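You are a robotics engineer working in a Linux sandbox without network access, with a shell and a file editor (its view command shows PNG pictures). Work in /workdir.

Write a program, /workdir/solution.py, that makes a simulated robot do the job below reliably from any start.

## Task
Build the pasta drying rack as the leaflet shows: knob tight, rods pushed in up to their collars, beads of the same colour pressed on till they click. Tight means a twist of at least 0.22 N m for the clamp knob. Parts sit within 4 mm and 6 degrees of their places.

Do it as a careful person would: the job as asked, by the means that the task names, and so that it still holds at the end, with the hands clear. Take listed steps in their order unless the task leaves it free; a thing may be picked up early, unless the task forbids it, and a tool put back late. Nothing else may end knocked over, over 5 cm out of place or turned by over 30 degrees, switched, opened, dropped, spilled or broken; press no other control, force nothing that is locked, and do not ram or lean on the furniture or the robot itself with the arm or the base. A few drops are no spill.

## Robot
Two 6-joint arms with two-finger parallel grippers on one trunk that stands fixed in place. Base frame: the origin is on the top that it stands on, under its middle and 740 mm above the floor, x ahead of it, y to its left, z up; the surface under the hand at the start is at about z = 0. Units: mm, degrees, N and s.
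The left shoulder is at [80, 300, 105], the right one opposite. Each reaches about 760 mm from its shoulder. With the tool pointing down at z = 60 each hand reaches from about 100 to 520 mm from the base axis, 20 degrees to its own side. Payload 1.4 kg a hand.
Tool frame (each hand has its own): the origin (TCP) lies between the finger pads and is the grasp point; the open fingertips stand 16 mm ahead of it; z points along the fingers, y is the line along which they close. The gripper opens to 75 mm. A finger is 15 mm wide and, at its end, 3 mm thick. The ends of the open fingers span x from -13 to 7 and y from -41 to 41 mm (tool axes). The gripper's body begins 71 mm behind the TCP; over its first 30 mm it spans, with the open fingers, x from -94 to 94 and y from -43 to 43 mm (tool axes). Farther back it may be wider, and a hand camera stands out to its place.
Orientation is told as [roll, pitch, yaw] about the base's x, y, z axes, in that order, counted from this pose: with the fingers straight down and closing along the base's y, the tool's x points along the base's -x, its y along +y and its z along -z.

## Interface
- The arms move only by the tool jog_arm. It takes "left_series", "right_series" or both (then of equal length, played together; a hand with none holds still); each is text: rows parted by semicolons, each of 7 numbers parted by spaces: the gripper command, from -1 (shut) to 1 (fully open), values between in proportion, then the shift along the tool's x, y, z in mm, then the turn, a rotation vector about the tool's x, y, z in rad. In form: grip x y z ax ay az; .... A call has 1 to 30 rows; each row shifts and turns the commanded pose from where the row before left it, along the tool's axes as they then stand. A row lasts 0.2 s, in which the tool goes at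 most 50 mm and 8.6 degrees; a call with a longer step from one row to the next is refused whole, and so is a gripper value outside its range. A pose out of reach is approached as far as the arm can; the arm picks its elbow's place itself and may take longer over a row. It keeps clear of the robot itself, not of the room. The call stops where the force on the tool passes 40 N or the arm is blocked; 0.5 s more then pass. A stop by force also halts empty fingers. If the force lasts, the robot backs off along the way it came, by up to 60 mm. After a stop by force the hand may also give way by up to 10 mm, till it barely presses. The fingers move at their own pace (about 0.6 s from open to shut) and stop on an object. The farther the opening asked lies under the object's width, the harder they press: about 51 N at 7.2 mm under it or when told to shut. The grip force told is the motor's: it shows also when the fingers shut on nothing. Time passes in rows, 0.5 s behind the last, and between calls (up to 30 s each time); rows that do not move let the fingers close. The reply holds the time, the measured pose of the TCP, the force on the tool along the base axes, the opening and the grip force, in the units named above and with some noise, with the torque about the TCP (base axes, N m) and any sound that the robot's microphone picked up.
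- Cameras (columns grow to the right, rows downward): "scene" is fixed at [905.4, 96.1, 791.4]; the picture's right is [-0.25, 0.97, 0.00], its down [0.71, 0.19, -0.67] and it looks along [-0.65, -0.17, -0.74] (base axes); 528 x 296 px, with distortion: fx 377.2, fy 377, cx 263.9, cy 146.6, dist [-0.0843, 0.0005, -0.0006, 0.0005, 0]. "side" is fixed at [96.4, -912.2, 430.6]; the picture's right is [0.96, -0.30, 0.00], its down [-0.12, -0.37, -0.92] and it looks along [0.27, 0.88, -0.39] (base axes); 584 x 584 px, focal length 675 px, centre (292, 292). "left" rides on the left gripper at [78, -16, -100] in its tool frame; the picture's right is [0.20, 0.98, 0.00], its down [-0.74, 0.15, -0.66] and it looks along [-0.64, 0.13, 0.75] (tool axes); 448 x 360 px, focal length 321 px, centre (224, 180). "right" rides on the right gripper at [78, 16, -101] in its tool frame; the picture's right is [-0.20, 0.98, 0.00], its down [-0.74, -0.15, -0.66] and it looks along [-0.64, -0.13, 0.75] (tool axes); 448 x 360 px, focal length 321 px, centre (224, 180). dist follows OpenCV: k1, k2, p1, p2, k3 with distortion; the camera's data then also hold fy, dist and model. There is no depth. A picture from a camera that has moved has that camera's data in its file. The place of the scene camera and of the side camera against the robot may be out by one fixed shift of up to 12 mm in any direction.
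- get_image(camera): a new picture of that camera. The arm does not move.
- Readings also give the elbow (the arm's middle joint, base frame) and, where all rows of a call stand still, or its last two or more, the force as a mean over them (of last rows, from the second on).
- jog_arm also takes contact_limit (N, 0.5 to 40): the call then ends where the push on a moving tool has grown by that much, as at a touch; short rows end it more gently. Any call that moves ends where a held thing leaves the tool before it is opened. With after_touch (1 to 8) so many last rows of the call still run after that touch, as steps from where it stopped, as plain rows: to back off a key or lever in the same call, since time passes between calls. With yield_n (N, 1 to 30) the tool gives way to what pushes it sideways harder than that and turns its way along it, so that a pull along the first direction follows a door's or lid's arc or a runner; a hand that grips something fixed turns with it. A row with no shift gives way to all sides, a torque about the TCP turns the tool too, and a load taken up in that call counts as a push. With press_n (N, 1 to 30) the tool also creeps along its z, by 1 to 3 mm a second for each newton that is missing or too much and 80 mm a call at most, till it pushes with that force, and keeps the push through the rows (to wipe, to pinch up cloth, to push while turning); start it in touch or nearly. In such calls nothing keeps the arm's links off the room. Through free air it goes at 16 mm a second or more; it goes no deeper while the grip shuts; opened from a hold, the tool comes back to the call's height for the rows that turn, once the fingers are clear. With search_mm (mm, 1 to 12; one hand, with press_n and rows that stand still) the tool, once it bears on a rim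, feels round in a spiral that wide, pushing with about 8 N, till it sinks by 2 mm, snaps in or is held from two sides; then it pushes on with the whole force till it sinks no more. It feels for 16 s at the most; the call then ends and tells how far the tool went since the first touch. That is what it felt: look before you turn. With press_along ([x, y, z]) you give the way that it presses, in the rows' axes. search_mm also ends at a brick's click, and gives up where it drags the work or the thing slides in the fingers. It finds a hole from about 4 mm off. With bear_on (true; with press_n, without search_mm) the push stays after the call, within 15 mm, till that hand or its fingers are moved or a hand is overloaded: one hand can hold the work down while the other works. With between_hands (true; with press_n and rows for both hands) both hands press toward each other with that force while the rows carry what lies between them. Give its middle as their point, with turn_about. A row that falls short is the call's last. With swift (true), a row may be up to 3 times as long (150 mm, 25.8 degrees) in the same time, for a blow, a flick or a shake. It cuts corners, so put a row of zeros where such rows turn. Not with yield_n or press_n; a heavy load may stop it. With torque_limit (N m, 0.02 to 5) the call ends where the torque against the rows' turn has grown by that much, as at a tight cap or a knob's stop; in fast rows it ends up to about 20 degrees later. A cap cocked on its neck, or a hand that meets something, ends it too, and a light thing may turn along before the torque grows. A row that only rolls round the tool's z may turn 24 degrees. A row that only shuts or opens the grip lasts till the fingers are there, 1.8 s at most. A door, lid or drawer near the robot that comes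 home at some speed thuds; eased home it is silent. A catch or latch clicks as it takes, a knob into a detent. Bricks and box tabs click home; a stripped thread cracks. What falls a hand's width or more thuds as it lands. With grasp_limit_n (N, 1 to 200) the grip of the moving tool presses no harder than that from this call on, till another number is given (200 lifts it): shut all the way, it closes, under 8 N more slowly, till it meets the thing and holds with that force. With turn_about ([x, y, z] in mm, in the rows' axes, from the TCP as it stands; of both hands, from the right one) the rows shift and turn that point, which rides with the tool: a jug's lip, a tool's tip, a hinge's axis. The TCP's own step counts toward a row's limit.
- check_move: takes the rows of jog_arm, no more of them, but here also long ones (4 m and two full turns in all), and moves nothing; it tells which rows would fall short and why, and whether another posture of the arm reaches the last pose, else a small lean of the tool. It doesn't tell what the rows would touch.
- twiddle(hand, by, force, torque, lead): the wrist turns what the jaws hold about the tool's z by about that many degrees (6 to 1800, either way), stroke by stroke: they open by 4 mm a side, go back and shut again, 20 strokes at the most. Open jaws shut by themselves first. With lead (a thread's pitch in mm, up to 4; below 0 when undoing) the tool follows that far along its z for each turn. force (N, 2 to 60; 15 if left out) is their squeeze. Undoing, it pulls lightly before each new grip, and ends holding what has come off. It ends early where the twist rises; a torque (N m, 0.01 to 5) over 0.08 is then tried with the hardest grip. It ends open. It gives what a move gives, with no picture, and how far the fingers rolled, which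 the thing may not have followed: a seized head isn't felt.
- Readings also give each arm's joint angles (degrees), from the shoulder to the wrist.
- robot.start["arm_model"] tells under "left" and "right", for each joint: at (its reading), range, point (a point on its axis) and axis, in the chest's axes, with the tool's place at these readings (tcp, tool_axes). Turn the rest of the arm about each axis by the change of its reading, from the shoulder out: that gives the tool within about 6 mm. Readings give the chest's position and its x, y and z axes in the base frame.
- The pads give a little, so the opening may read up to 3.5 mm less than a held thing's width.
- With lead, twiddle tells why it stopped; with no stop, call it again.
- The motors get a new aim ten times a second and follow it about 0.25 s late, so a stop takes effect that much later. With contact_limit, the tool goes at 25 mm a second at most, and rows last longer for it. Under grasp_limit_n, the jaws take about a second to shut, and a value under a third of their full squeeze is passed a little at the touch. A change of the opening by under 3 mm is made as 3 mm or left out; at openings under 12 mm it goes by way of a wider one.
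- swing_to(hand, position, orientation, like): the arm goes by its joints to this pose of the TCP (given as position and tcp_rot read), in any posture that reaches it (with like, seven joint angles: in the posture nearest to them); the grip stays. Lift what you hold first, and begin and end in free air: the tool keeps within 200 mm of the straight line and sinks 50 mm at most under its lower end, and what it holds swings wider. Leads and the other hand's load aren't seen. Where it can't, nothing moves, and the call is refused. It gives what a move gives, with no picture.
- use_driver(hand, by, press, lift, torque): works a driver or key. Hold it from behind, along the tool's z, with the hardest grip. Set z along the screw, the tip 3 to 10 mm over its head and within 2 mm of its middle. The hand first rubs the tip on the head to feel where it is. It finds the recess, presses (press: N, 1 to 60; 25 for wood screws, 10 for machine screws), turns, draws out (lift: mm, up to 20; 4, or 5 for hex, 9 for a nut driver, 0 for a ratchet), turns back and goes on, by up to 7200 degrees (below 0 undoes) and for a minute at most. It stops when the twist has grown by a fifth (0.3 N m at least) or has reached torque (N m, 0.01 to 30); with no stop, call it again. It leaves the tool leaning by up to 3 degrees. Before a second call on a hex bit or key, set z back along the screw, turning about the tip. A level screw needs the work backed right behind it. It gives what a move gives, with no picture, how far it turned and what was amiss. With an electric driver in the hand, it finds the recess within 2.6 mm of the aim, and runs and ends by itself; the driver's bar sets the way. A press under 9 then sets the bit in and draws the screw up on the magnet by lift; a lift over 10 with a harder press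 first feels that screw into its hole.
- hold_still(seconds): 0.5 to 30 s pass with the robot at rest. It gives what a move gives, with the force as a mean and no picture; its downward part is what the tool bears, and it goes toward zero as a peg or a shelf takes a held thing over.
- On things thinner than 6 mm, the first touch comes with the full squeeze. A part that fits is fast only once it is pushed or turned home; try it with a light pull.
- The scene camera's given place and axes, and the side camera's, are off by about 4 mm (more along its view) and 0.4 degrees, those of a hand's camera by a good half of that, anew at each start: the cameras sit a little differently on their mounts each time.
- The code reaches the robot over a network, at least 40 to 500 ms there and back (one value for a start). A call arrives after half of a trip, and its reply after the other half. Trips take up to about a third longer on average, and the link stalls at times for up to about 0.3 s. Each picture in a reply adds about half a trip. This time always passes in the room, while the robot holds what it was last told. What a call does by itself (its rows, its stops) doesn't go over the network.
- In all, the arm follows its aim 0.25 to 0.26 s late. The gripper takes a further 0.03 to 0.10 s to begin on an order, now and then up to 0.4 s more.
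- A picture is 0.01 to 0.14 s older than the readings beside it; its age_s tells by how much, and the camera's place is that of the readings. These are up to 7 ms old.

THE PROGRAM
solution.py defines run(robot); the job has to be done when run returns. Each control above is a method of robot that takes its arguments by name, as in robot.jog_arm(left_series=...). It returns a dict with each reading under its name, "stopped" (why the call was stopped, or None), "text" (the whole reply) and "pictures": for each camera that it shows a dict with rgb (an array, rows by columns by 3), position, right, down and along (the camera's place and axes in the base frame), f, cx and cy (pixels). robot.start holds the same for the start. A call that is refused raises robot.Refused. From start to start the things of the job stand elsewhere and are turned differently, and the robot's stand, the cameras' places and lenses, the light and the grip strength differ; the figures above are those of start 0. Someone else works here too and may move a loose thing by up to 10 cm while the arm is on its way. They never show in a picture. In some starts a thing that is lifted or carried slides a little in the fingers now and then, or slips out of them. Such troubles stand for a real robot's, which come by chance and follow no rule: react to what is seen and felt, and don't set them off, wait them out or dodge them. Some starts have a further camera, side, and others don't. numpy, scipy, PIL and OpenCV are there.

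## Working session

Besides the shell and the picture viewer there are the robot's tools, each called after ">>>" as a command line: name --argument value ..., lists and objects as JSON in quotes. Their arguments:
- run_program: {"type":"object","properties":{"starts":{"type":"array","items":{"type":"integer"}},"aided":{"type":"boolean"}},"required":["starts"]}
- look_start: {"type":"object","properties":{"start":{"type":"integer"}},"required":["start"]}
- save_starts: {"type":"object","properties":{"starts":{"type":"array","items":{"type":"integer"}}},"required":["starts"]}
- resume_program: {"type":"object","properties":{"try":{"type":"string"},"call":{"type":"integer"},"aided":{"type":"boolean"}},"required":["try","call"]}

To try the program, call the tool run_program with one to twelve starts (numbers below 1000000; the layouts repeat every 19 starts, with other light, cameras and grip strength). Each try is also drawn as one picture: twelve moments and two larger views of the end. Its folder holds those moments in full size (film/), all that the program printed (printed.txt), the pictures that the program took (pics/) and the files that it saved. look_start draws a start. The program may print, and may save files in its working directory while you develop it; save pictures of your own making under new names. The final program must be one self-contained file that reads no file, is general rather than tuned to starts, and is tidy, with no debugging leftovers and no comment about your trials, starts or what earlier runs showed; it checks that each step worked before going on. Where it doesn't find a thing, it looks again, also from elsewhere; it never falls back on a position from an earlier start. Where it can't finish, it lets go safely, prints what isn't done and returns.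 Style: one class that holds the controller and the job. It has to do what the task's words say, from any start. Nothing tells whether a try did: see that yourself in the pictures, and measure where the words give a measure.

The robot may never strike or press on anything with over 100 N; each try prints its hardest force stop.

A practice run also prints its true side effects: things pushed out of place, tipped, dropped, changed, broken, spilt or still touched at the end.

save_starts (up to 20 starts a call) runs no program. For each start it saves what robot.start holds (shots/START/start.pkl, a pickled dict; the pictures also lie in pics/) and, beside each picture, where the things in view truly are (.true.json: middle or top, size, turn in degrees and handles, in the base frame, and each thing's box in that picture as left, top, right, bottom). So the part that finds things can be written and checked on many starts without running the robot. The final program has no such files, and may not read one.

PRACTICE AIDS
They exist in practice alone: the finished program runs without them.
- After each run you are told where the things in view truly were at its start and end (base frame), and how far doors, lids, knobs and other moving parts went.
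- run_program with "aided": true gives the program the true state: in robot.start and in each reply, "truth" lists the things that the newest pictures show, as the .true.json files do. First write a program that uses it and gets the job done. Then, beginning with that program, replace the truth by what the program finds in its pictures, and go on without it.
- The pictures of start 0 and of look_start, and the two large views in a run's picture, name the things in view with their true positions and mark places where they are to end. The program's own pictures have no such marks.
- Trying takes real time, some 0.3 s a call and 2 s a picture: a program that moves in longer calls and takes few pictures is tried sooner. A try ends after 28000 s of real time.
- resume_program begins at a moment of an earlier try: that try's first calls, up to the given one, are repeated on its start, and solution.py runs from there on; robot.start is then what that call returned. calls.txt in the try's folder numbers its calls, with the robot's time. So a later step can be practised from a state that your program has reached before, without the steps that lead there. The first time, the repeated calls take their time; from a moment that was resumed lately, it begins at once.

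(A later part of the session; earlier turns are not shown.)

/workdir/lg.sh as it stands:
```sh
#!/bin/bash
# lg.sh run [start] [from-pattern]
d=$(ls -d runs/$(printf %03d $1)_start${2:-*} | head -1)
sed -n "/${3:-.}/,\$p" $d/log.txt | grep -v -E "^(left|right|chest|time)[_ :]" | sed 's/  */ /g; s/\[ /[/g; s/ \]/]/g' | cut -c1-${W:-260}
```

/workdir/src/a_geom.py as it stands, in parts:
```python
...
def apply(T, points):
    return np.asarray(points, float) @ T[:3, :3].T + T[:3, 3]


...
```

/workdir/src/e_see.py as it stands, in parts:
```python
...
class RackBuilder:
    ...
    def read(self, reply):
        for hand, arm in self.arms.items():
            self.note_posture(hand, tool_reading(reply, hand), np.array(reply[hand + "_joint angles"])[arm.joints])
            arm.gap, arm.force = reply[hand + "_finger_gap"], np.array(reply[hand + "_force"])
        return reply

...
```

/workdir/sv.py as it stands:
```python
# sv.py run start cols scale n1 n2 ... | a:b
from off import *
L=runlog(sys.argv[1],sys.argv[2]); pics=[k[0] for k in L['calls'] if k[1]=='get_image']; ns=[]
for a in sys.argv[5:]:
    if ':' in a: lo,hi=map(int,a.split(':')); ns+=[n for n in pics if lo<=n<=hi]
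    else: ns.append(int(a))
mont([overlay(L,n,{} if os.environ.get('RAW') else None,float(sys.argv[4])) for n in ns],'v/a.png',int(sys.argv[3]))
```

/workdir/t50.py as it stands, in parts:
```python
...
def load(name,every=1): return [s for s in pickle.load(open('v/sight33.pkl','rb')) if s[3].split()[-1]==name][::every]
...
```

```bash
cd /workdir; cp -r src src_bak40; W=230 ./lg.sh 40 142 "STEP fit_bead_yellow" | sed '/END fit_bead_yellow/q' | grep -v -E "^ (base|post|beam|tray|holder) " | cut -c1-215 | head -230
```

```text
=== STEP fit_bead_yellow bead t978 cpu140 06:39:17
#578 t982 r 16r d[-47.5 -212.6 20.] at[247.5 -334.8 207.5] dq[-0.1 -0.1 0.5 -0.1 0.3 0.3] F[1.6 -0.2 2.9] M[0.02, 0.02, 0.06] g38.8 
#579 t983 l 1r d[0. 0. 0.] at[292.4 116.1 208.] dq[-0.4 0.2 -0.1 0. -0.6 -0.5] F[-0.4 0.4 -0.9] M[0.02, -0.04, 0.03] g39.7 
#580 t985 l 6r d[9.5 113.7 -121.7] at[301.9 229.8 86.3] dq[-0.3 0.1 0.3 -0.3 -0.5 -0.4] F[1.4 -1.1 1.8] M[0.05, 0.05, 0.05] g39.7 
#581 t985 PIC left
 yellow bead False m0.10 n60 d[-0. -0. -0.] [0. -0. -0.1] -> [301.5 208.1 26.] y-0.8 t0.0
!!! FAIL the yellow bead is not where it was
=== RECOVER
 TRUTH 
#582 t986 l 1r d[-0.1 0.7 0.] at[302. 230.8 86.2] dq[-0.2 0. 0.2 -0.3 -0.5 -0.3] F[0. -1. 0.3] M[0.02, 0.02, 0.0] g39.7 
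#582 t986 r 1r d[-0.8 -0.4 0.] at[246.5 -335.6 207.4] dq[0.1 -0.1 0.4 -0.2 0.4 0.5] F[-0.4 1.1 -1.4] M[-0.02, -0.03, -0.02] g38.8 
#583 t990 l 12r d[-78.5 -6.1 62.3] at[223.5 224.7 148.6] dq[0.1 0. -0.2 0.1 -0.1 0.1] F[-2.9 1.3 -2.8] M[0.03, -0.05, -0.07] g39.7 
#584 t990 PIC left
 yellow bead True m0.81 n60 d[0.1 -0.1 -0.1] [-0. 0. -0.9] -> [292.5 140.1 26.] y-5.3 t0.0
 find yellow bead True 2.3s [(0.74, [295, 138, 26], 0, 0), (0.74, [293, 140, 26], -5, 0), (0.74, [293, 140, 26], -5, 0), (0.74, [293, 140, 26], -5, 0)]
#585 t993 l 4r d[1.2 -63.7 -31.9] at[224.6 160.9 117.1] dq[-0.3 -0.2 0.5 -0.7 -0.3 -0.3] F[1.4 -1.1 1.3] M[0.07, 0.04, -0.07] g39.7 
#586 t993 PIC left
 yellow bead True m0.81 n60 d[0.1 -0.2 -0.2] [-0. 0. 0.2] -> [292. 139.2 26.] y-5.6 t0.0
 yellow bead True m0.80 n56 d[0.5 0.6 0.2] [0. -0. 0.] -> [292.3 139.5 26.] y-5.7 t0.0
 find yellow bead True 1.8s [(0.73, [295, 138, 26], 0, 0), (0.73, [295, 138, 26], 0, 0), (0.73, [292, 139, 26], -5, 0), (0.73, [292, 139, 26], -5, 0)]
#587 t997 l 1r d[-0.3 -0.1 -0.] at[224.5 160.9 116.9] dq[-0.3 -0.2 0.5 -0.7 -0.3 -0.3] F[0.7 -0.3 0.5] M[0.0, -0.02, -0.02] g39.7 
#588 t1000 l 13r d[70.9 18.8 -41.] at[295.4 179.7 75.9] dq[-0.3 0.6 0.1 -0.2 -0.8 -0.6] F[1.6 0.2 1.1] M[0.06, 0.05, 0.04] g39.7 
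#589 t1000 PIC left
 yellow bead True m0.85 n55 d[-0.6 0.3 0.2] [0. 0. 1.6] -> [291.8 139.7 26.1] y-4.5 t0.0
#590 t1002 l 7r d[-0.9 -19.4 -25.1] at[294.3 160.1 50.2] dq[-0.1 0.4 0.4 -0.5 -0.6 0.1] F[0. 0.6 0.7] M[0.02, 0.01, -0.01] g39.7 
#591 t1002 PIC left
 yellow bead True m0.85 n55 d[-0.2 0.5 0.3] [-0.1 -0. 1.2] -> [291.8 139.8 26.1] y-3.8 t0.0
#592 t1004 l 5r d[-1.3 -10.1 -14.7] at[292.7 150. 35.3] dq[0.4 0.3 0.1 -0.5 0. 0.6] F[-1.6 1.5 0.8] M[-0.04, 0.01, -0.01] g39.7 
#593 t1005 l 1r d[-0.7 -2.4 0.7] at[292.1 147.6 36.] dq[0.1 0.3 -0.2 -0.3 -0. -0.] F[-0.4 0.3 -0.3] M[-0.01, -0.02, -0.04] g39.7 
#594 t1006 l 1r d[-0.1 -0.1 -0.2] at[291.9 147.5 35.8] dq[-0. 0.4 -0.2 -0.2 -0.3 0.1] F[-1. 0.8 0.1] M[-0.02, 0.0, -0.03] g19.5 
#595 t1008 l 6r d[-0.9 -0.6 28.6] at[291. 146.9 64.4] dq[-0. -0. -0.5 0.3 -0.2 -0.1] F[0.8 0.2 -0.7] M[-0.02, -0.03, -0.04] g19.5 
#596 t1008 PIC left
 yellow bead True m0.75 n42 d[-0.6 4.1 0.9] [6.4 0.1 0.5] -> [290.6 139.9 54.9] y-3.9 t2.2
#597 t1010 l 7r d[-83.7 -3.5 94.3] at[207.4 143.4 158.7] dq[-0.2 -0.3 -0.1 -0.1 -0.3 0.1] F[-0.3 1.4 -0.1] M[-0.03, 0.03, -0.04] g19.5 
#598 t1011 r 1r d[-0. 0. 0.] at[246.6 -335.9 207.5] dq[0.1 -0.2 0.5 -0.3 0.3 0.4] F[-0.5 0.6 -0.1] M[0.04, 0.0, -0.01] g38.8 
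#599 t1015 r 17r d[-36.1 204.8 -10.4] at[210.5 -131.1 197.1] dq[0.6 0.2 0.4 -0.5 -0.1 0.] F[-1. -0.5 -2.7] M[0.02, -0.08, -0.04] g38.8 
#600 t1015 PIC right
 yellow rod True m0.75 n239 d[0.1 -2.4 0.7] [1.4 0.1 1.4] -> [210.4 -23.8 151.8] y1.7 t1.6
 yellow bead True m0.72 n55 d[0.8 1.4 -1.1] [9.1 -0.1 -0.1] -> [207.6 136.7 148.7] y0.4 t9.1
#601 t1018 r 7r d[1.2 17.2 -29.7] at[212.6 -112.7 166.9] dq[0.4 -0. 0.5 -0.5 0. 0.2] F[-0.7 0.4 -1.1] M[0.02, -0.02, 0.01] g38.8 
#602 t1018 PIC right
 yellow rod True m0.77 n213 d[-0. -0.8 0.3] [0.2 0. 0.2] -> [210.2 -23.9 151.8] y1.9 t1.8
 yellow bead True m0.67 n53 d[-0.2 -3.8 1.7] [-4.8 0.1 -0.3] -> [207.6 133.3 149.8] y0.3 t6.4
#603 t1020 r 5r d[-1.8 7.1 -14.4] at[212.1 -104.9 151.8] dq[0.6 0.2 0.5 -0.7 0.6 0.8] F[0.3 0.1 1.5] M[-0.02, 0.0, 0.02] g38.8 
#604 t1021 r 2r d[-0.1 0.8 -2.2] at[212. -104.1 149.5] dq[0.3 0.3 0.3 -0.4 0.2 0.2] F[0.6 -0.2 1.] M[-0.01, 0.02, 0.03] g38.8 
#605 t1022 r 1r d[0. 0.1 -0.2] at[212. -104. 149.3] dq[-0. 0.3 -0.1 -0.2 -0.2 -0.1] F[-0.2 -0.6 -1.2] M[0.04, 0.0, -0.01] g38.8 
#606 t1023 r 1r d[0.2 -0. 0.5] at[212.2 -104. 149.9] dq[-0. 0.1 -0.1 -0.1 -0.2 -0.3] F[-2. 0.5 -1.8] M[-0.01, -0.03, -0.04] g38.8 
#607 t1024 r 1r d[0. -0.1 0.] at[212.2 -104.1 149.9] dq[-0. 0.1 -0.1 -0.3 -0.1 0.3] F[-0.3 -0.4 0.4] M[0.02, 0.03, -0.04] g9.0 
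#608 t1024 PIC right
 yellow rod True m0.86 n81 d[-1.2 -1.1 -0.1] [0.6 -0. 0.6] -> [211.1 -24.1 151.1] y1.9 t1.5
#609 t1024 PIC left
 yellow rod True m0.77 n51 d[-0.3 0. -0.3] [0. -0. -0.1] -> [210.8 -24.3 150.8] y1.9 t1.5
 yellow bead True m0.80 n36 d[-0.2 0.1 -0.] [-0.5 0.2 0.4] -> [207.4 133.8 149.] y0.1 t6.2
#610 t1026 l 8r d[-1.8 -16.8 5.1] at[205.9 126.5 164.] dq[-0.5 0. 0.4 -0.3 -0.8 -0.4] F[1.8 0.8 2.2] M[0.03, -0.01, -0.06] g19.5 
#611 t1026 PIC right
 yellow rod True m0.86 n81 d[-0.4 -0.2 0.1] [0.1 0. 0.1] -> [210.8 -24.4 150.8] y2.0 t1.5
#612 t1026 PIC left
 yellow bead True m0.72 n36 d[-0.1 0.1 0.1] [-0.3 0. 0.1] -> [205.8 115.9 154.8] y1.9 t1.3
#613 t1028 l 4r d[0.6 -5.2 -1.9] at[206.5 121.2 161.9] dq[-0.1 0.3 0.2 -0.5 -0.3 0.2] F[0.9 0. 0.7] M[-0.01, 0.0, -0.03] g19.5 
#614 t1030 l 3r d[-0.6 -1.7 1.7] at[205.8 119.5 163.7] dq[0. -0.3 -0.1 -0.4 -0. 0.4] F[0. 1.4 -1.6] M[-0.02, 0.01, 0.0] g19.5 
#615 t1032 l 7r d[-1.2 -12.4 -0.3] at[204.7 107.1 163.3] dq[-0.3 0.4 -0.1 -0.6 -0.6 -0.1] F[-0.9 1.2 -0.5] M[0.06, -0.02, -0.02] g19.5 
#616 t1032 PIC right
 yellow rod True m0.86 n81 d[-0.4 -0.1 0.1] [0. 0. 0.1] -> [210.6 -24.7 150.8] y2.0 t1.5
#617 t1032 PIC left
 yellow bead True m0.70 n36 d[0. 0. -0.] [0.1 0. 0.3] -> [204.8 96.8 153.6] y2.4 t2.0
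 ADV yellow bead 10 True aside [0. 0. 0.] from [0.7 15.2 0.] to [-1.4 2.7 0.]
#618 t1033 l 2r d[0.4 -0.4 0.4] at[205.2 106.7 163.2] dq[0.1 -0. -0.1 -2.7 -1.9 0.1] F[-1.1 1.6 0.1] M[0.14, 0.03, -0.01] g19.5 
#618 t1033 r 2r d[-0.9 0.1 0.7] at[212.4 -103.9 150.6] dq[0.3 0.3 -0.3 -3. -1.8 0.] F[0.3 -1.4 0.9] M[-0.2, -0.01, -0.06] g9.0 
#619 t1034 l 3r d[-0.3 -0.6 0.5] at[204.9 106.2 163.7] dq[0.5 -0.3 -0. -5.5 -4.4 -0.1] F[-0.4 5.8 1.3] M[0.12, 0.07, 0.02] g19.5 
#619 t1034 r 4r d[-0.1 1.1 0.4] at[212.3 -102.8 151.] dq[0.9 0.3 -0.3 -6.7 -3.8 0.2] F[-1.1 -7.7 -2.4] M[-0.09, -0.04, 0.04] g9.0 
#620 t1036 l 2r d[-0.8 -0.6 -0.] at[204.2 105.5 163.7] dq[0.7 0.1 -0.6 -8.2 -6.2 -0.1] F[-1.5 7.3 0.] M[0.28, 0.04, 0.06] g19.5 
#620 t1036 r 4r d[-0.1 0.9 0.5] at[212.2 -101.9 151.5] dq[1.5 0.1 -0.4 -10.2 -6.3 0.1] F[0.4 -9.2 0.2] M[-0.15, 0.05, 0.02] g9.0 
#621 t1037 l 3r d[-0.3 -0.6 0.6] at[203.9 105. 164.3] dq[0.9 0.2 -0.9 -9.9 -7.8 -0.2] F[-2.9 11.6 -2.1] M[0.3, 0.0, -0.05] g19.5 
#621 t1037 r 3r d[-0.3 0.5 0.2] at[211.9 -101.4 151.7] dq[1.5 0.2 -0.9 -12.5 -8.1 -0.2] F[0.8 -10.7 2.1] M[-0.24, 0.06, -0.03] g9.0 
#622 t1038 l 3r d[-0.1 -0.8 0.5] at[203.8 104.2 164.8] dq[1.2 0.4 -1.2 -12. -9.3 -0.1] F[-1.9 13.5 -0.4] M[0.36, 0.02, -0.04] g19.5 
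#622 t1038 r 3r d[0.3 0.6 0.2] at[212.2 -100.8 151.9] dq[1.8 0.4 -1.2 -14.5 -10.1 -0.4] F[2.9 -14. 3.2] M[-0.26, 0.1, -0.03] g9.0 
#623 t1040 l 4r d[-0.2 -0.5 0.2] at[203.6 103.7 165.] dq[1.4 0.2 -1. -14.2 -10.9 0.1] F[1. 17.5 3.1] M[0.39, 0.15, -0.06] g19.5 
#623 t1040 r 3r d[-0. 0.9 -0.1] at[212.2 -99.9 151.9] dq[2.1 0.7 -1.5 -16.9 -11.8 -0.5] F[-0.9 -17.8 0.8] M[-0.26, 0.03, 0.06] g9.0 
#624 t1041 l 5r d[-0.3 -0.5 0.4] at[203.3 103.2 165.4] dq[1.7 0.2 -1.3 -16.3 -12.5 0.1] F[-0.5 19.3 -1.6] M[0.3, 0.07, -0.13] g19.5 
#624 t1041 r 5r d[-0. 0.5 0.3] at[212.1 -99.4 152.2] dq[2.4 0.7 -1.7 -19.5 -13.7 -0.6] F[-0.9 -19.6 1.6] M[-0.21, 0.0, -0.02] g9.0 
#625 t1043 l 5r d[0.3 -0.4 0.4] at[203.6 102.8 165.9] dq[2. 0.2 -1.4 -18.4 -14.2 -0.] F[0.6 23.8 2.5] M[0.35, 0.19, -0.07] g19.5 
#625 t1043 r 5r d[-0.1 0.5 0.] at[212. -98.9 152.3] dq[2.7 0.7 -2. -22.1 -15.5 -0.4] F[-1. -23.6 -0.5] M[-0.27, -0.03, -0.06] g9.0 
#626 t1047 l 18r d[0. 8.6 -5.8] at[203.6 111.4 160.1] dq[-0.5 -0.3 0.6 1.8 1.2 0.1] F[0.5 -1.9 0.8] M[-0.11, -0.08, 0.01] g19.5 
#626 t1047 r 19r d[0.8 -7.8 -1.9] at[212.7 -106.6 150.4] dq[-0.1 -0. 1.2 2.2 2.4 0.4] F[0.1 0.9 3.2] M[0.02, -0.02, -0.01] g9.0 
#627 t1049 l 2r d[0.1 1.1 -0.3] at[203.7 112.5 159.7] dq[-0.3 -0.2 0.2 -0.2 -0.3 -0.] F[2.1 0.6 1.8] M[-0.01, 0.04, -0.03] g19.5 
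#627 t1049 r 3r d[0.1 0.4 0.7] at[212.8 -106.2 151.] dq[0.2 0.3 0. -0. 0.7 -0.2] F[-1. -0.4 -0.8] M[-0.01, -0.01, -0.04] g9.0 
!!! FAIL the yellow bead did not click
=== RECOVER
 TRUTH 
#628 t1049 l 1r d[0.9 0.6 0.1] at[204.6 113.2 159.8] dq[-0.2 -0.1 -0.1 -0.1 -0.2 0.3] F[-0.7 -1. -1.1] M[-0.01, -0.01, -0.07] g19.5 
#628 t1049 r 1r d[0.1 0. 0.1] at[212.9 -106.2 151.1] dq[-0.1 0.3 -0. -0.5 -0.1 -0.2] F[-2. -0.2 0.4] M[-0.02, 0.02, -0.04] g9.0 
#629 t1051 l 4r d[0.7 9.6 0.5] at[205.3 122.7 160.3] dq[-0.8 -0.2 0.4 0.3 -1.1 -0.7] F[0.7 -0.7 0.9] M[0.02, -0.01, 0.04] g19.5 
#630 t1052 l 5r d[-0.1 9.3 0.7] at[205.2 132. 161.] dq[-0.9 -0.1 0.3 0.3 -1.1 -1.1] F[-0.2 -0.6 -0.7] M[-0.02, -0.05, 0.02] g19.5 
#631 t1054 l 4r d[0.4 9.3 1.2] at[205.6 141.3 162.2] dq[-0.6 -0. 0.1 0.4 -0.7 -0.9] F[0.8 -2.1 0.4] M[0.03, -0.03, 0.02] g19.5 
#632 t1054 r 1r d[0. 0. 0.1] at[213. -106.1 151.3] dq[-0. 0.2 -0. -0.5 -0.1 -0.] F[-1.4 -0.5 -0.3] M[0.01, 0.02, 0.01] g9.0 
#633 t1055 r 1r d[-0.1 0.3 -0.2] at[213. -105.8 151.1] dq[-0. 0.2 -0.1 -0.4 0. 0.] F[-0.9 -0.3 -1.2] M[-0.02, 0.02, 0.02] g38.8 
#634 t1057 r 7r d[2. -22. 37.3] at[215. -127.8 188.3] dq[0.1 -0. -0.4 0.2 0.1 0.1] F[-0.5 0.9 -1.] M[0.04, -0.05, -0.01] g38.8 
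#635 t1062 r 18r d[31.3 -206.4 17.5] at[246.3 -334.2 205.8] dq[-0.1 -0. 0.1 -0. 0.5 0.5] F[1.3 -0.7 1.1] M[0.0, 0.0, 0.05] g38.8 
#636 t1063 l 3r d[1.5 0.3 -0.1] at[207.1 141.6 162.] dq[-0.6 0.1 0.5 0.1 -0.8 -0.6] F[-0.2 -1. 0.8] M[0.02, 0.0, 0.06] g19.5 
#637 t1064 r 1r d[0. 0. 0.] at[246.2 -334.5 205.8] dq[0.1 -0. 0.1 -0. 0.6 0.6] F[0. -0.1 -0.7] M[0.02, -0.01, -0.01] g38.8 
#638 t1068 r 16r d[-35.7 200.7 -8.] at[210.5 -133.8 197.8] dq[0.3 0.2 0.4 -0.2 -0.2 -0.4] F[0.9 1.9 2.3] M[-0.07, 0.04, -0.02] g38.8 
#639 t1068 PIC right
 yellow rod True m0.76 n232 d[0.1 0.9 0.4] [1. 0. 1.3] -> [210.4 -25.5 151.7] y1.9 t1.2
 yellow bead True m0.61 n84 d[1.1 1.5 0.8] [-3.3 -0.1 0.1] -> [207.3 131.1 153.2] y1.0 t0.7
#640 t1071 r 7r d[1.3 17.8 -29.6] at[212.9 -115.4 167.6] dq[0.3 0.1 0.6 -0.5 -0.1 0.2] F[-0.7 0.2 1.1] M[-0.03, 0.02, -0.02] g38.8 
#641 t1071 PIC right
 yellow rod True m0.75 n217 d[0. 0.4 0.3] [0.6 0. 0.2] -> [210.2 -25.2 151.7] y2.1 t1.6
 yellow bead True m0.70 n66 d[0.2 -0.1 0.4] [-2.8 -0.1 -0.5] -> [207.3 131.1 153.2] y0.9 t0.6
#642 t1073 r 5r d[-1.5 8.1 -16.3] at[212.5 -106.3 150.6] dq[0.3 0.2 0.3 -0.3 0.2 0.4] F[0.3 0.4 0.9] M[-0.02, 0.04, 0.02] g38.8 
#643 t1074 r 1r d[-0.2 0.6 -1.1] at[212.3 -105.7 149.5] dq[0.3 0.2 -0.1 -0.4 0.3 0.6] F[0.1 -0.8 -0.9] M[0.03, 0.02, 0.02] g38.8 
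#644 t1075 r 1r d[0.1 0.4 0.1] at[212.4 -105.4 149.5] dq[-0. 0.1 -0.3 -0.2 -0.1 0.1] F[0.9 -0.7 -0.2] M[0.01, 0.0, 0.02] g38.8 
#645 t1076 r 1r d[-0. 0.4 0.6] at[212.4 -105. 150.2] dq[0. 0.2 -0.3 0.1 -0. -0.1] F[-1.5 0.3 -1.3] M[0.01, -0.03, 0.0] g38.8 
#646 t1077 r 1r d[0.1 0.2 0.] at[212.5 -104.8 150.2] dq[-0. 0.1 -0.2 0. -0. -0.] F[-1.7 -0.1 0.7] M[0.01, -0.01, -0.02] g9.0 
#647 t1077 PIC right
 yellow rod True m0.86 n82 d[-0.8 -0.4 -0.1] [0.6 0. 0.4] -> [211. -24.8 150.7] y2.0 t1.4
#648 t1077 PIC left
 yellow bead True m0.73 n36 d[-0.1 0.2 0.] [0.1 0.1 0.4] -> [207.4 131.3 152.7] y1.0 t0.5
#649 t1079 l 5r d[-0.8 -14.9 0.8] at[206.7 127.1 162.4] dq[-0. 0.3 -0.3 -0.2 0. 0.2] F[-1.9 1.4 -2.6] M[-0.04, 0.06, -0.08] g19.5 
#650 t1079 PIC right
 yellow rod True m0.86 n81 d[-0.4 -0. 0.1] [0.1 0. 0.1] -> [210.9 -24.8 150.7] y2.1 t1.4
#651 t1079 PIC left
 yellow bead True m0.73 n35 d[0. -0.1 -0.] [0.1 0. 0.2] -> [206.7 116.8 152.7] y2.0 t1.2
#652 t1081 l 4r d[-1.1 -7.1 0.2] at[205.6 120.3 162.] dq[-0.1 -0.1 0. -0.7 -0.1 0.2] F[-0.6 1.1 -0.3] M[0.0, 0.02, -0.01] g19.5 
#653 t1082 l 2r d[-0.6 -1. 0.7] at[205. 119.3 162.7] dq[-0.1 -0.7 0.2 -0.7 0. 0.3] F[0.1 0.3 -0.5] M[0.0, 0.03, -0.04] g19.5 
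#654 t1084 l 7r d[-0.2 -12.9 0.5] at[204.8 106.3 163.2] dq[-0.1 -0.1 0.1 -0.8 -0.1 0.2] F[-0.1 2. -1.] M[0.07, 0.05, -0.04] g19.5 
#655 t1084 PIC right
 yellow rod True m0.87 n81 d[-0.2 0. 0.3] [0.2 0. 0.1] -> [210.4 -25.3 150.5] y2.1 t1.3
#656 t1084 PIC left
 yellow bead True m0.72 n36 d[-0. -0. -0.] [0.2 0. 0.3] -> [204.9 96.2 153.4] y2.3 t1.7
 ADV yellow bead 10 True aside [0. 0. 0.] from [0. 15.3 -0.6] to [-1. 2.7 0.6]
#657 t1085 l 2r d[0.9 -0.4 0.9] at[205.8 106.3 163.4] dq[0.1 -0.2 -0. -2.6 -2. -0.1] F[-0.9 1.6 -0.4] M[0.11, 0.03, 0.0] g19.5 
#657 t1085 r 2r d[-0.5 0.2 1.2] at[212.8 -104.5 151.3] dq[-0. 0.3 -0.3 -2.8 -2.1 -0.1] F[-1.9 -3. -1.7] M[-0.15, -0.01, 0.0] g9.0 
#658 t1087 l 4r d[-0.7 -1.1 0.2] at[205.1 105.1 163.6] dq[0.2 -0.2 0.1 -5.1 -4.7 -0.3] F[-0.9 5.8 0.2] M[0.19, -0.03, 0.03] g19.5 
#658 t1087 r 3r d[-0.6 1. 0.2] at[212.2 -103.5 151.4] dq[0.8 0.3 -0.3 -6.3 -4. -0.] F[-0.5 -7.5 -1.] M[-0.15, 0.08, 0.04] g9.0 
#659 t1088 l 3r d[-0.1 -0.8 0.5] at[205. 104.4 164.1] dq[0.3 -0.2 -0.2 -7.8 -6.8 -0.4] F[-1. 8.5 -0.1] M[0.19, 0.06, 0.01] g19.5 
#659 t1088 r 4r d[-0. 0.8 0.4] at[212.2 -102.6 151.8] dq[1.3 0.3 -0.7 -9.6 -6.4 0.] F[0.8 -8.7 0.8] M[-0.17, 0.04, 0.01] g9.0 
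#660 t1089 l 2r d[-0.4 -0.4 0.3] at[204.6 104. 164.4] dq[0.6 0.1 -0.5 -9.9 -8. -0.4] F[-1.4 10.1 0.1] M[0.28, 0.05, 0.07] g19.5 
#660 t1089 r 3r d[0. 0.8 0.] at[212.2 -101.9 151.8] dq[1.6 0.4 -1. -11.9 -8.3 0.1] F[-0.3 -12.5 0.3] M[-0.25, 0.03, 0.0] g9.0 
#661 t1090 l 3r d[-0.5 -0.5 -0.] at[204.1 103.5 164.4] dq[1. 0.2 -0.9 -12. -9.5 -0.3] F[-2.8 13.9 -1.4] M[0.22, 0.02, 0.0] g19.5 
#661 t1090 r 3r d[-0.3 0.5 0.4] at[211.9 -101.4 152.3] dq[1.8 0.6 -1.3 -14.3 -10. -0.1] F[-4. -16.2 -2.3] M[-0.08, -0.14, -0.14] g9.0 
#662 t1092 l 3r d[-0.2 -0.6 0.1] at[203.9 102.9 164.5] dq[1.2 0.3 -1.1 -14. -11.1 -0.3] F[-0.4 16.2 1.4] M[0.36, 0.09, 0.07] g19.5 
#662 t1092 r 5r d[0.2 0.6 0.] at[212.1 -100.7 152.3] dq[2.1 0.6 -1.5 -16.8 -11.9 -0.5] F[0.7 -17.3 1.8] M[-0.3, 0.0, -0.07] g9.0 
#663 t1094 l 4r d[-0.1 -0.7 0.6] at[203.9 102.2 165.1] dq[1.5 0.3 -1.6 -16. -12.7 -0.6] F[-1.5 18.8 0.2] M[0.45, 0.06, 0.02] g19.5 
#663 t1094 r 5r d[-0.3 1. 0.4] at[211.9 -99.7 152.7] dq[2.3 0.5 -1.8 -19.2 -13.8 -0.5] F[1. -16.7 2.3] M[-0.35, 0.02, -0.2] g9.0 
#664 t1095 l 4r d[-0.1 -0.6 0.4] at[203.8 101.6 165.5] dq[1.7 0.2 -1.7 -18.3 -14.3 -0.4] F[-1.8 21.4 0.5] M[0.5, 0.11, 0.04] g19.5 
#664 t1095 r 5r d[0.3 0.4 0.3] at[212.2 -99.3 153.] dq[2.4 0.6 -2.1 -21.7 -15.8 -0.6] F[1.5 -21. 1.3] M[-0.32, 0.06, -0.08] g9.0 
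#665 t1100 l 18r d[-1.6 13.9 -8.] at[202.2 115.5 157.5] dq[-0.7 -0.4 0.6 0.6 0.2 -0.1] F[0.9 -0.9 0.5] M[-0.09, -0.04, -0.03] g19.5 
#665 t1100 r 19r d[0.1 -8.1 -2.1] at[212.3 -107.4 150.9] dq[-0.2 0.2 0.9 2.4 2.6 0.2] F[-0.3 1.3 2.5] M[0.28, -0.03, -0.02] g9.0 
#666 t1101 l 1r d[-0. 1.2 0.] at[202.1 116.7 157.5] dq[-0.5 -0.1 0.2 -0.2 -0.4 -0.4] F[0.6 0.5 0.1] M[0.01, 0.0, -0.01] g19.5 
#666 t1101 r 3r d[0.3 0.2 0.8] at[212.6 -107.2 151.6] dq[-0.1 -0.1 0.3 0.2 0.4 -0.1] F[0. 0.6 -1.] M[0.05, -0.02, -0.08] g9.0 
!!! FAIL the yellow bead did not click
=== RECOVER
 TRUTH 
#667 t1102 l 1r d[1.1 -0.3 1.3] at[203.2 116.4 158.8] dq[-0.4 -0.2 0.3 -0.1 -0.2 -0.1] F[3.3 1.5 2.5] M[0.02, 0.01, -0.06] g19.5 
#667 t1102 r 1r d[0.4 -0. 0.2] at[213. -107.2 151.9] dq[-0.1 -0.3 -0.1 -0.3 -0. 0.] F[-0.7 1.5 -2.1] M[-0.1, -0.03, -0.07] g9.0 
#668 t1103 l 4r d[0.2 9. 0.7] at[203.4 125.3 159.5] dq[-0.8 -0.6 0.6 0.1 -0.9 -0.5] F[0.2 0.1 0.5] M[0.03, -0.04, -0.01] g19.5 
#669 t1104 l 4r d[-0.2 9.4 -0.4] at[203.2 134.8 159.1] dq[-0.8 -0.4 0.2 0.3 -0.8 -0.6] F[0.6 -1.6 0.8] M[0.0, 0.01, 0.0] g19.5 
#670 t1106 l 4r d[0.2 9.5 0.6] at[203.4 144.2 159.7] dq[-0.9 -0.3 0.2 0.2 -0.9 -0.4] F[-0.6 -1.6 -0.5] M[0.01, -0.02, 0.04] g19.5 
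#671 t1106 r 1r d[-0.2 -0.3 0.1] at[212.9 -107.7 152.1] dq[0. 0.1 -0.1 -0.1 0.1 -0.1] F[0.4 1. 1.] M[-0.04, 0.0, 0.0] g9.0 
#672 t1108 r 1r d[0.1 -0.1 0.] at[213. -107.8 152.1] dq[-0.1 0.2 -0.1 -0.1 0. -0.1] F[0.6 0.6 -0.5] M[0.0, 0.0, 0.02] g38.8 
#673 t1109 r 7r d[2.3 -24. 38.] at[215.3 -131.8 190.1] dq[0.1 0.3 -0.4 0.2 0. 0.2] F[-0.6 0.4 -1.] M[0.03, -0.06, -0.01] g38.8 
 LAY ANEW yellow bead
#674 t1114 r 16r d[30.7 -202.6 14.5] at[246. -334.5 204.6] dq[-0.1 0.1 -0.3 0.2 0.4 0.4] F[1. 1. 0.3] M[0.01, 0.02, 0.01] g38.8 
#675 t1116 l 8r d[108.5 60.6 -95.2] at[312. 204.9 64.6] dq[-0.7 0.7 -0.5 0.1 -0.9 -1.1] F[-4.6 -1.2 -0.8] M[0.0, 0.05, 0.01] g19.5 
#676 t1116 PIC left
 yellow bead True m0.68 n37 d[0.3 0.3 -0.1] [-0.1 -0. -0.1] -> [312.2 194.6 55.1] y-0.1 t1.0
#677 t1118 l 6r d[4.6 2.1 -24.8] at[317.2 207.2 39.3] dq[-0.4 0.2 0.5 -0.4 -0.9 -0.3] F[-1.8 -1.7 -0.3] M[0.0, 0.04, 0.04] g19.5 
#678 t1119 l 5r d[-0.4 -1. -4.2] at[316.8 206.2 35.] dq[-0. 0.4 0.7 -0.6 -0.7 0.3] F[-0.1 0.8 2.1] M[0.04, 0.03, -0.01] g19.5 
#679 t1120 l 1r d[0.1 -0. 0.1] at[316.9 206.2 35.1] dq[-0.2 0.3 0.3 -0.3 -0.8 -0.2] F[0.3 -0.4 1.5] M[0.11, 0.0, -0.02] g19.5 
#680 t1121 l 1r d[-0.3 -0.7 -0.] at[316.6 205.4 35.1] dq[-0.1 0.3 0.2 -0.2 -0.5 -0.2] F[-0.6 -0.2 -0.1] M[0.02, 0.0, 0.0] g39.4 
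#681 t1123 l 7r d[0.5 31.9 30.3] at[317.1 237.3 65.4] dq[-0.4 0.3 -0.2 0.4 -0.1 -0.8] F[-0.5 -1.4 -1.4] M[-0.04, -0.05, 0.03] g39.4 
#682 t1123 PIC left
 yellow bead True m0.87 n57 d[1.6 3. 0.7] [0. -0. 0.4] -> [316.4 196.1 26.1] y0.3 t0.0
 LAID yellow bead [316.4 196.1 26.1] y0.3 t0.0 cpu 1
#683 t1126 l 12r d[-69.2 1.9 81.3] at[248.5 239.2 146.9] dq[-0.1 -0.1 -0.4 0.3 0.2 -0.] F[0.4 0. -1.7] M[-0.03, -0.04, -0.03] g39.4 
#684 t1126 PIC left
 yellow bead True m0.81 n58 d[2.6 -0.4 -0.] [-0. 0. -4.6] -> [317. 195.7 26.] y-4.2 t0.0
 find yellow bead True 2.1s [(0.76, [317, 196, 26], -4, 0), (0.76, [317, 196, 26], -4, 0), (0.76, [317, 196, 26], -4, 0), (0.76, [317, 196, 26], -4, 0)]
#685 t1131 l 7r d[21. -42.8 -52.9] at[269.6 196.3 93.8] dq[-0.1 -0.3 0.2 -0.2 -0. 0.3] F[1. 0.1 0.1] M[0.04, 0.08, -0.03] g39.4 
#686 t1131 PIC left
 yellow bead True m0.81 n59 d[0. -0. -0.1] [-0. 0. -0.8] -> [317. 194.9 26.] y-5.0 t0.0
 yellow bead True m0.77 n55 d[-0.4 0.8 0.2] [0.1 -0. 2.6] -> [316.8 195.4 26.] y-3.2 t0.0
 find yellow bead True 2.6s [(0.72, [319, 194, 26], 0, 0), (0.72, [317, 196, 26], -2, 0), (0.72, [317, 196, 26], -2, 0), (0.72, [317, 195, 26], 8, 0)]
#687 t1134 l 1r d[0.1 -0. 0.1] at[269.5 196.1 93.9] dq[-0.1 -0.2 0.2 -0.2 -0. 0.4] F[1.6 -0.9 0.7] M[0.01, 0.03, -0.01] g39.4 
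#688 t1137 l 14r d[46.9 19.7 -9.2] at[316.3 215.9 84.7] dq[-0.6 0.3 -0.3 0.3 -0.8 -0.8] F[-1.9 -0.6 -1.1] M[-0.03, 0.03, 0.04] g39.4 
#689 t1137 PIC left
 yellow bead True m0.77 n59 d[-0.1 0.5 -0.1] [0. 0. 2.2] -> [316.7 195.7 26.] y-1.9 t0.0
#690 t1139 l 6r d[1.6 -9.5 -29.5] at[318.2 206.6 54.9] dq[-0.3 0. 0.3 -0.3 -0.5 0.] F[-0.4 0.7 1.3] M[0.01, 0.03, -0.02] g39.4 
#691 t1139 PIC left
 yellow bead True m0.67 n63 d[-0.4 0.3 -0.3] [0. 0. 0.4] -> [316.7 195.9 25.9] y-1.6 t0.0
#692 t1141 l 5r d[-1.2 -5.6 -16.4] at[317.1 201. 38.4] dq[-0.1 0.2 0.4 -0.4 -0.1 0.] F[-0.4 0.5 0.5] M[-0.03, 0.01, 0.02] g39.4 
#693 t1142 l 1r d[-0.3 -0.4 -0.1] at[316.8 200.6 38.3] dq[-0.3 0.1 0.4 -0.4 -0.3 -0.1] F[-0.9 0.9 1.4] M[-0.02, 0.0, -0.02] g19.5 
#694 t1144 l 6r d[-0.8 0.1 28.1] at[316. 200.7 66.5] dq[-0.3 -0.2 -0.5 0.5 -0.4 -0.2] F[-0.4 0.5 -1.2] M[-0.03, -0.03, 0.01] g19.5 
#695 t1144 PIC left
 yellow bead True m0.80 n32 d[-0. 0.3 0.2] [-0.5 0. -0.1] -> [316.1 196.2 53.8] y-1.6 t0.1
#696 t1147 l 9r d[-110. -66.3 94.8] at[206.2 134.3 160.9] dq[-0. -0.5 -0.2 0.1 0.1 0.1] F[-1.2 0.8 -1.9] M[-0.05, 0.0, -0.02] g19.5 
#697 t1148 r 1r d[0.1 -0. 0.1] at[246. -335.2 205.1] dq[0.1 0.1 -0.2 0.2 0.4 0.4] F[0.4 0. 1.3] M[0.0, 0.03, 0.02] g38.8 
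#698 t1152 r 16r d[-35.2 198.4 -7.6] at[210.8 -136.8 197.5] dq[0.9 0.3 0.2 -0.5 0.3 0.6] F[0.7 -0.8 1.1] M[-0.07, 0.0, -0.04] g38.8 
#699 t1152 PIC right
 yellow rod True m0.77 n233 d[0.1 1.1 0.7] [1.3 0.1 1.4] -> [210. -26.4 151.8] y1.8 t1.4
 yellow bead True m0.68 n55 d[0.2 0.3 -0.9] [-0.9 -0. 0.2] -> [206.2 129.2 148.4] y0.7 t0.3
#700 t1155 r 7r d[-0.7 21.4 -28.9] at[211.4 -114.7 168.4] dq[0.1 0.3 0.6 -0.4 -0.3 0.] F[0.3 0. 1.] M[0.01, -0.03, 0.02] g38.8 
#701 t1155 PIC right
 yellow rod True m0.79 n215 d[0. -0. 0.2] [0.3 0. 0.1] -> [209.8 -26.2 151.8] y1.9 t1.6
 yellow bead True m0.60 n49 d[-0.5 -0.1 -0.4] [0.8 0.1 -0.2] -> [206. 129. 148.4] y0.6 t0.3
#702 t1158 r 5r d[-1.2 6.4 -18.8] at[211.5 -107.2 149.2] dq[0.4 0.3 0. -0.1 0.1 0.4] F[-3.1 -1. -3.5] M[0.0, -0.04, -0.04] g38.8 
#703 t1159 r 1r d[-0.3 0.4 0.2] at[211.2 -106.8 149.4] dq[0.4 0.3 -0.5 0.2 0.5 0.2] F[-0.5 -0.2 -1.7] M[0.0, 0.02, -0.01] g38.8 
#704 t1160 r 1r d[1.2 0. 0.8] at[212.5 -106.7 150.2] dq[0.2 0.4 -0.5 0.2 0.2 -0.] F[-0.3 -0.5 -0.7] M[0.0, 0.0, -0.02] g38.8 
#705 t1161 r 1r d[0.1 0.1 0.] at[212.6 -106.6 150.2] dq[0.3 0.3 -0.4 0.2 0.2 0.1] F[-1.5 -0.2 -0.5] M[0.01, 0.03, -0.02] g9.0 
#706 t1161 PIC right
 yellow rod True m0.83 n81 d[-0.8 -1.2 0.1] [0.7 -0. 0.3] -> [211. -26.2 150.9] y2.0 t1.4
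#707 t1161 PIC left
 yellow rod True m0.78 n53 d[-0.5 -0. 0.2] [0.1 -0. 0.3] -> [210.4 -26.4 150.9] y2.2 t1.5
 yellow bead True m0.70 n31 d[0.2 0. 0.2] [0.1 -0. 0.] -> [206.2 129.2 148.4] y0.4 t0.3
#708 t1163 l 5r d[-1.1 -15.3 5.6] at[205.2 118.9 166.8] dq[-0.3 -0. -0.2 0.2 -0.1 0.1] F[-0.6 2. -2.7] M[-0.03, 0.0, -0.02] g19.5 
#709 t1163 PIC right
 yellow rod True m0.83 n81 d[-0.1 -0.1 0.1] [0.1 0. -0.1] -> [210.5 -26.3 151.] y2.2 t1.5
#710 t1163 PIC left
 yellow rod True m0.84 n52 d[-0.2 -0.1 -0.1] [-0.1 -0. 0.] -> [210.5 -26.3 150.9] y2.2 t1.4
 yellow bead True m0.67 n31 d[-0.1 -0.3 0.4] [0.7 0. 0.] -> [205.2 114.2 153.6] y1.9 t1.6
#711 t1166 l 4r d[0.8 -6.4 -0.] at[206. 112.8 166.5] dq[-0.4 0.1 -0.4 0. -0.3 -0.1] F[-0.2 0.3 0.6] M[0.03, 0.03, 0.01] g19.5 
#712 t1166 l 2r d[-2.5 -0.8 0.3] at[203.5 112. 166.9] dq[-0.4 -0. -0.4 0.4 -0.5 -0.2] F[0.2 1. -1.2] M[0.0, 0.0, -0.02] g19.5 
#713 t1168 l 2r d[0.5 0. 0.9] at[204. 112. 167.8] dq[-0.6 -0.3 -0.2 0.2 -0.5 -0.6] F[-0.1 -0.4 -1.] M[0.01, 0.0, 0.0] g19.5 
#714 t1170 l 7r d[2. -11.7 0.6] at[206. 100.3 168.4] dq[-0.2 0. -0.3 -0.3 -0.2 0.1] F[-1.2 1.5 0.] M[-0.04, 0.01, -0.06] g19.5 
#715 t1170 PIC right
 yellow rod True m0.82 n81 d[-0. -0.2 0.1] [0.1 0. -0.1] -> [210.5 -26.4 150.9] y2.2 t1.4
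#716 t1170 PIC left
 yellow rod True m0.96 n26 d[0.1 0. 0.] [0. 0. -0.] -> [210.5 -26.4 151.] y2.2 t1.4
 yellow bead True m0.80 n32 d[0.2 1.8 1.3] [-3.7 -0. -0.1] -> [205.9 95.9 154.9] y2.2 t1.2
 ADV yellow bead 10 True aside [0. 0. 0.] from [-0.5 15.1 0.] to [0.1 3.5 1.2]
```

```bash
cd /workdir; RAW=1 python3 sv.py 40 142 4 1 591 596 609 612 617 651 656 676 695 707 710 716; python3 - <<'E'
import cv2,numpy as np
im=cv2.imread('/workdir/v/a.png'); t=[]
for r in range(3):
    row=[]
    for c in range(4):
        x=im[r*360:(r+1)*360,c*448:(c+1)*448]; y=cv2.resize(x[130:290,144:304],None,fx=2.6,fy=2.6,interpolation=cv2.INTER_CUBIC); y[:24,:100]=x[:24,:100]; row.append(y)
    t.append(np.hstack(row))
cv2.imwrite('/workdir/v/a.png',np.vstack(t))
E
```

```text
(no output)
```

View /workdir/v/a.png

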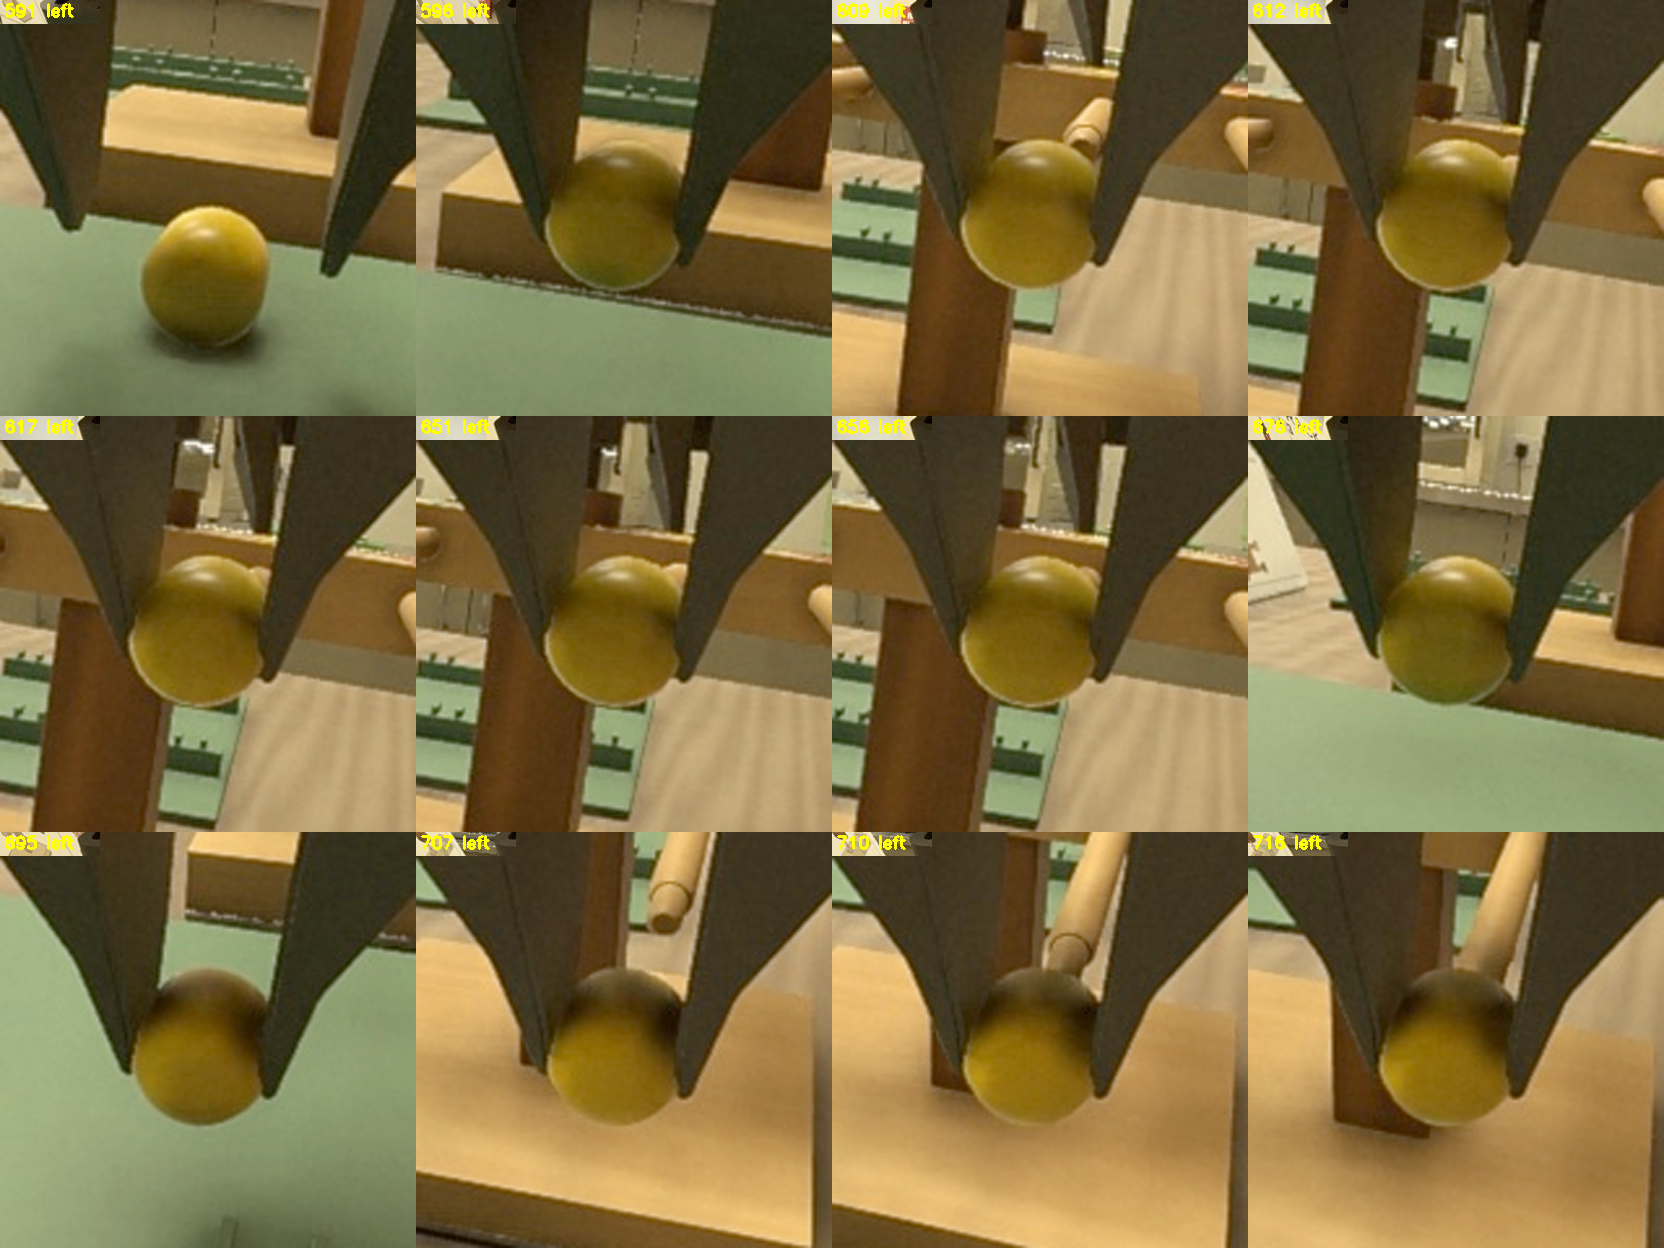

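```bash
cd /workdir; cat > t63.py <<'E'
import re,glob,pickle,sys,numpy as np
from scipy.spatial.transform import Rotation as R
rows=[]
for d in sorted(glob.glob('runs/03[67]_*')+glob.glob('runs/04*_*')):
    try: txt=open(d+'/log.txt').read().split('\n')
    except: continue
    L=pickle.load(open(d+'/log.pkl','rb')); C={c[0]:c for c in L['calls']}
    for i,l in enumerate(txt):
        m=re.match(r'\s+ADV (\w+) bead 10 True.* to \[(.*)\]',l)
        if not m: continue
        n=int(re.match(r'#(\d+)',txt[i+1])[1]); r0=C[n-1][3] if C[n-1][1]=='jog_arm' else [C[k][3] for k in range(n-4,n) if C[k][1]=='jog_arm'][-1]
        k=0; res='no'
        while n+k in C and 'left_series' in C[n+k][2] and 'right_series' in C[n+k][2] and k<9:
            r=C[n+k][3]; k+=1
            if re.search('click|snap',str(r.get('heard'))): res='click'; break
            if k==8: break
        z=R.from_euler('xyz',r0['left_tcp_rot'],degrees=True).apply([0,0,-1]); lean=np.degrees(np.arccos(-z[2]))
        close=np.linalg.norm(np.subtract(r0['left_position'],r0['right_position']))-np.linalg.norm(np.subtract(r['left_position'],r['right_position']))
        rows.append((res,k,round(lean),round(close,1),d[5:],m[1],m[2]))
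import collections
for lo,hi in((0,15),(15,25),(25,35),(35,60)):
    s=[r for r in rows if lo<=r[2]<hi]; print(lo,hi,len(s),sorted(collections.Counter((r[0],r[1]) for r in s).items()), 'close',np.round(np.mean([r[3] for r in s]),1) if s else '')
for r in rows:
    if r[0]=='no' or r[1]>6 or r[2]>=35: print(r)
E
python3 t63.py
```

```text
0 15 35 [(('click', 4), 1), (('click', 5), 24), (('click', 6), 5), (('no', 3), 2), (('no', 4), 2), (('no', 6), 1)] close 9.2
15 25 71 [(('click', 4), 1), (('click', 5), 58), (('click', 6), 9), (('no', 5), 1), (('no', 7), 1), (('no', 8), 1)] close 10.2
25 35 29 [(('click', 4), 1), (('click', 5), 23), (('click', 6), 5)] close 12.0
35 60 2 [(('no', 8), 2)] close 11.4
('no', 5, 16, np.float64(2.7), '036_start92', 'yellow', ' -7.    4.6 -12.6')
('no', 4, 10, np.float64(0.4), '036_start92', 'yellow', ' -6.8   5.6 -11.5')
('no', 3, 9, np.float64(-2.3), '036_start92', 'yellow', ' -1.9   5.1 -14.5')
('no', 4, 7, np.float64(-1.3), '036_start92', 'yellow', ' -5.6   3.3 -15.5')
('no', 3, 9, np.float64(-4.1), '036_start92', 'yellow', ' -2.8   3.5 -13.4')
('no', 8, 17, np.float64(-7.3), '036_start92', 'yellow', ' -7.2   6.4 -10.4')
('no', 7, 23, np.float64(1.9), '037_start106', 'green', '-0.6  2.8  0.5')
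('no', 6, 9, np.float64(-2.5), '037_start110', 'yellow', '-0.5  3.8  3. ')
('no', 8, 46, np.float64(11.3), '040_start142', 'yellow', '-1.4  2.7  0. ')
('no', 8, 47, np.float64(11.5), '040_start142', 'yellow', '-1.   2.7  0.6')
```

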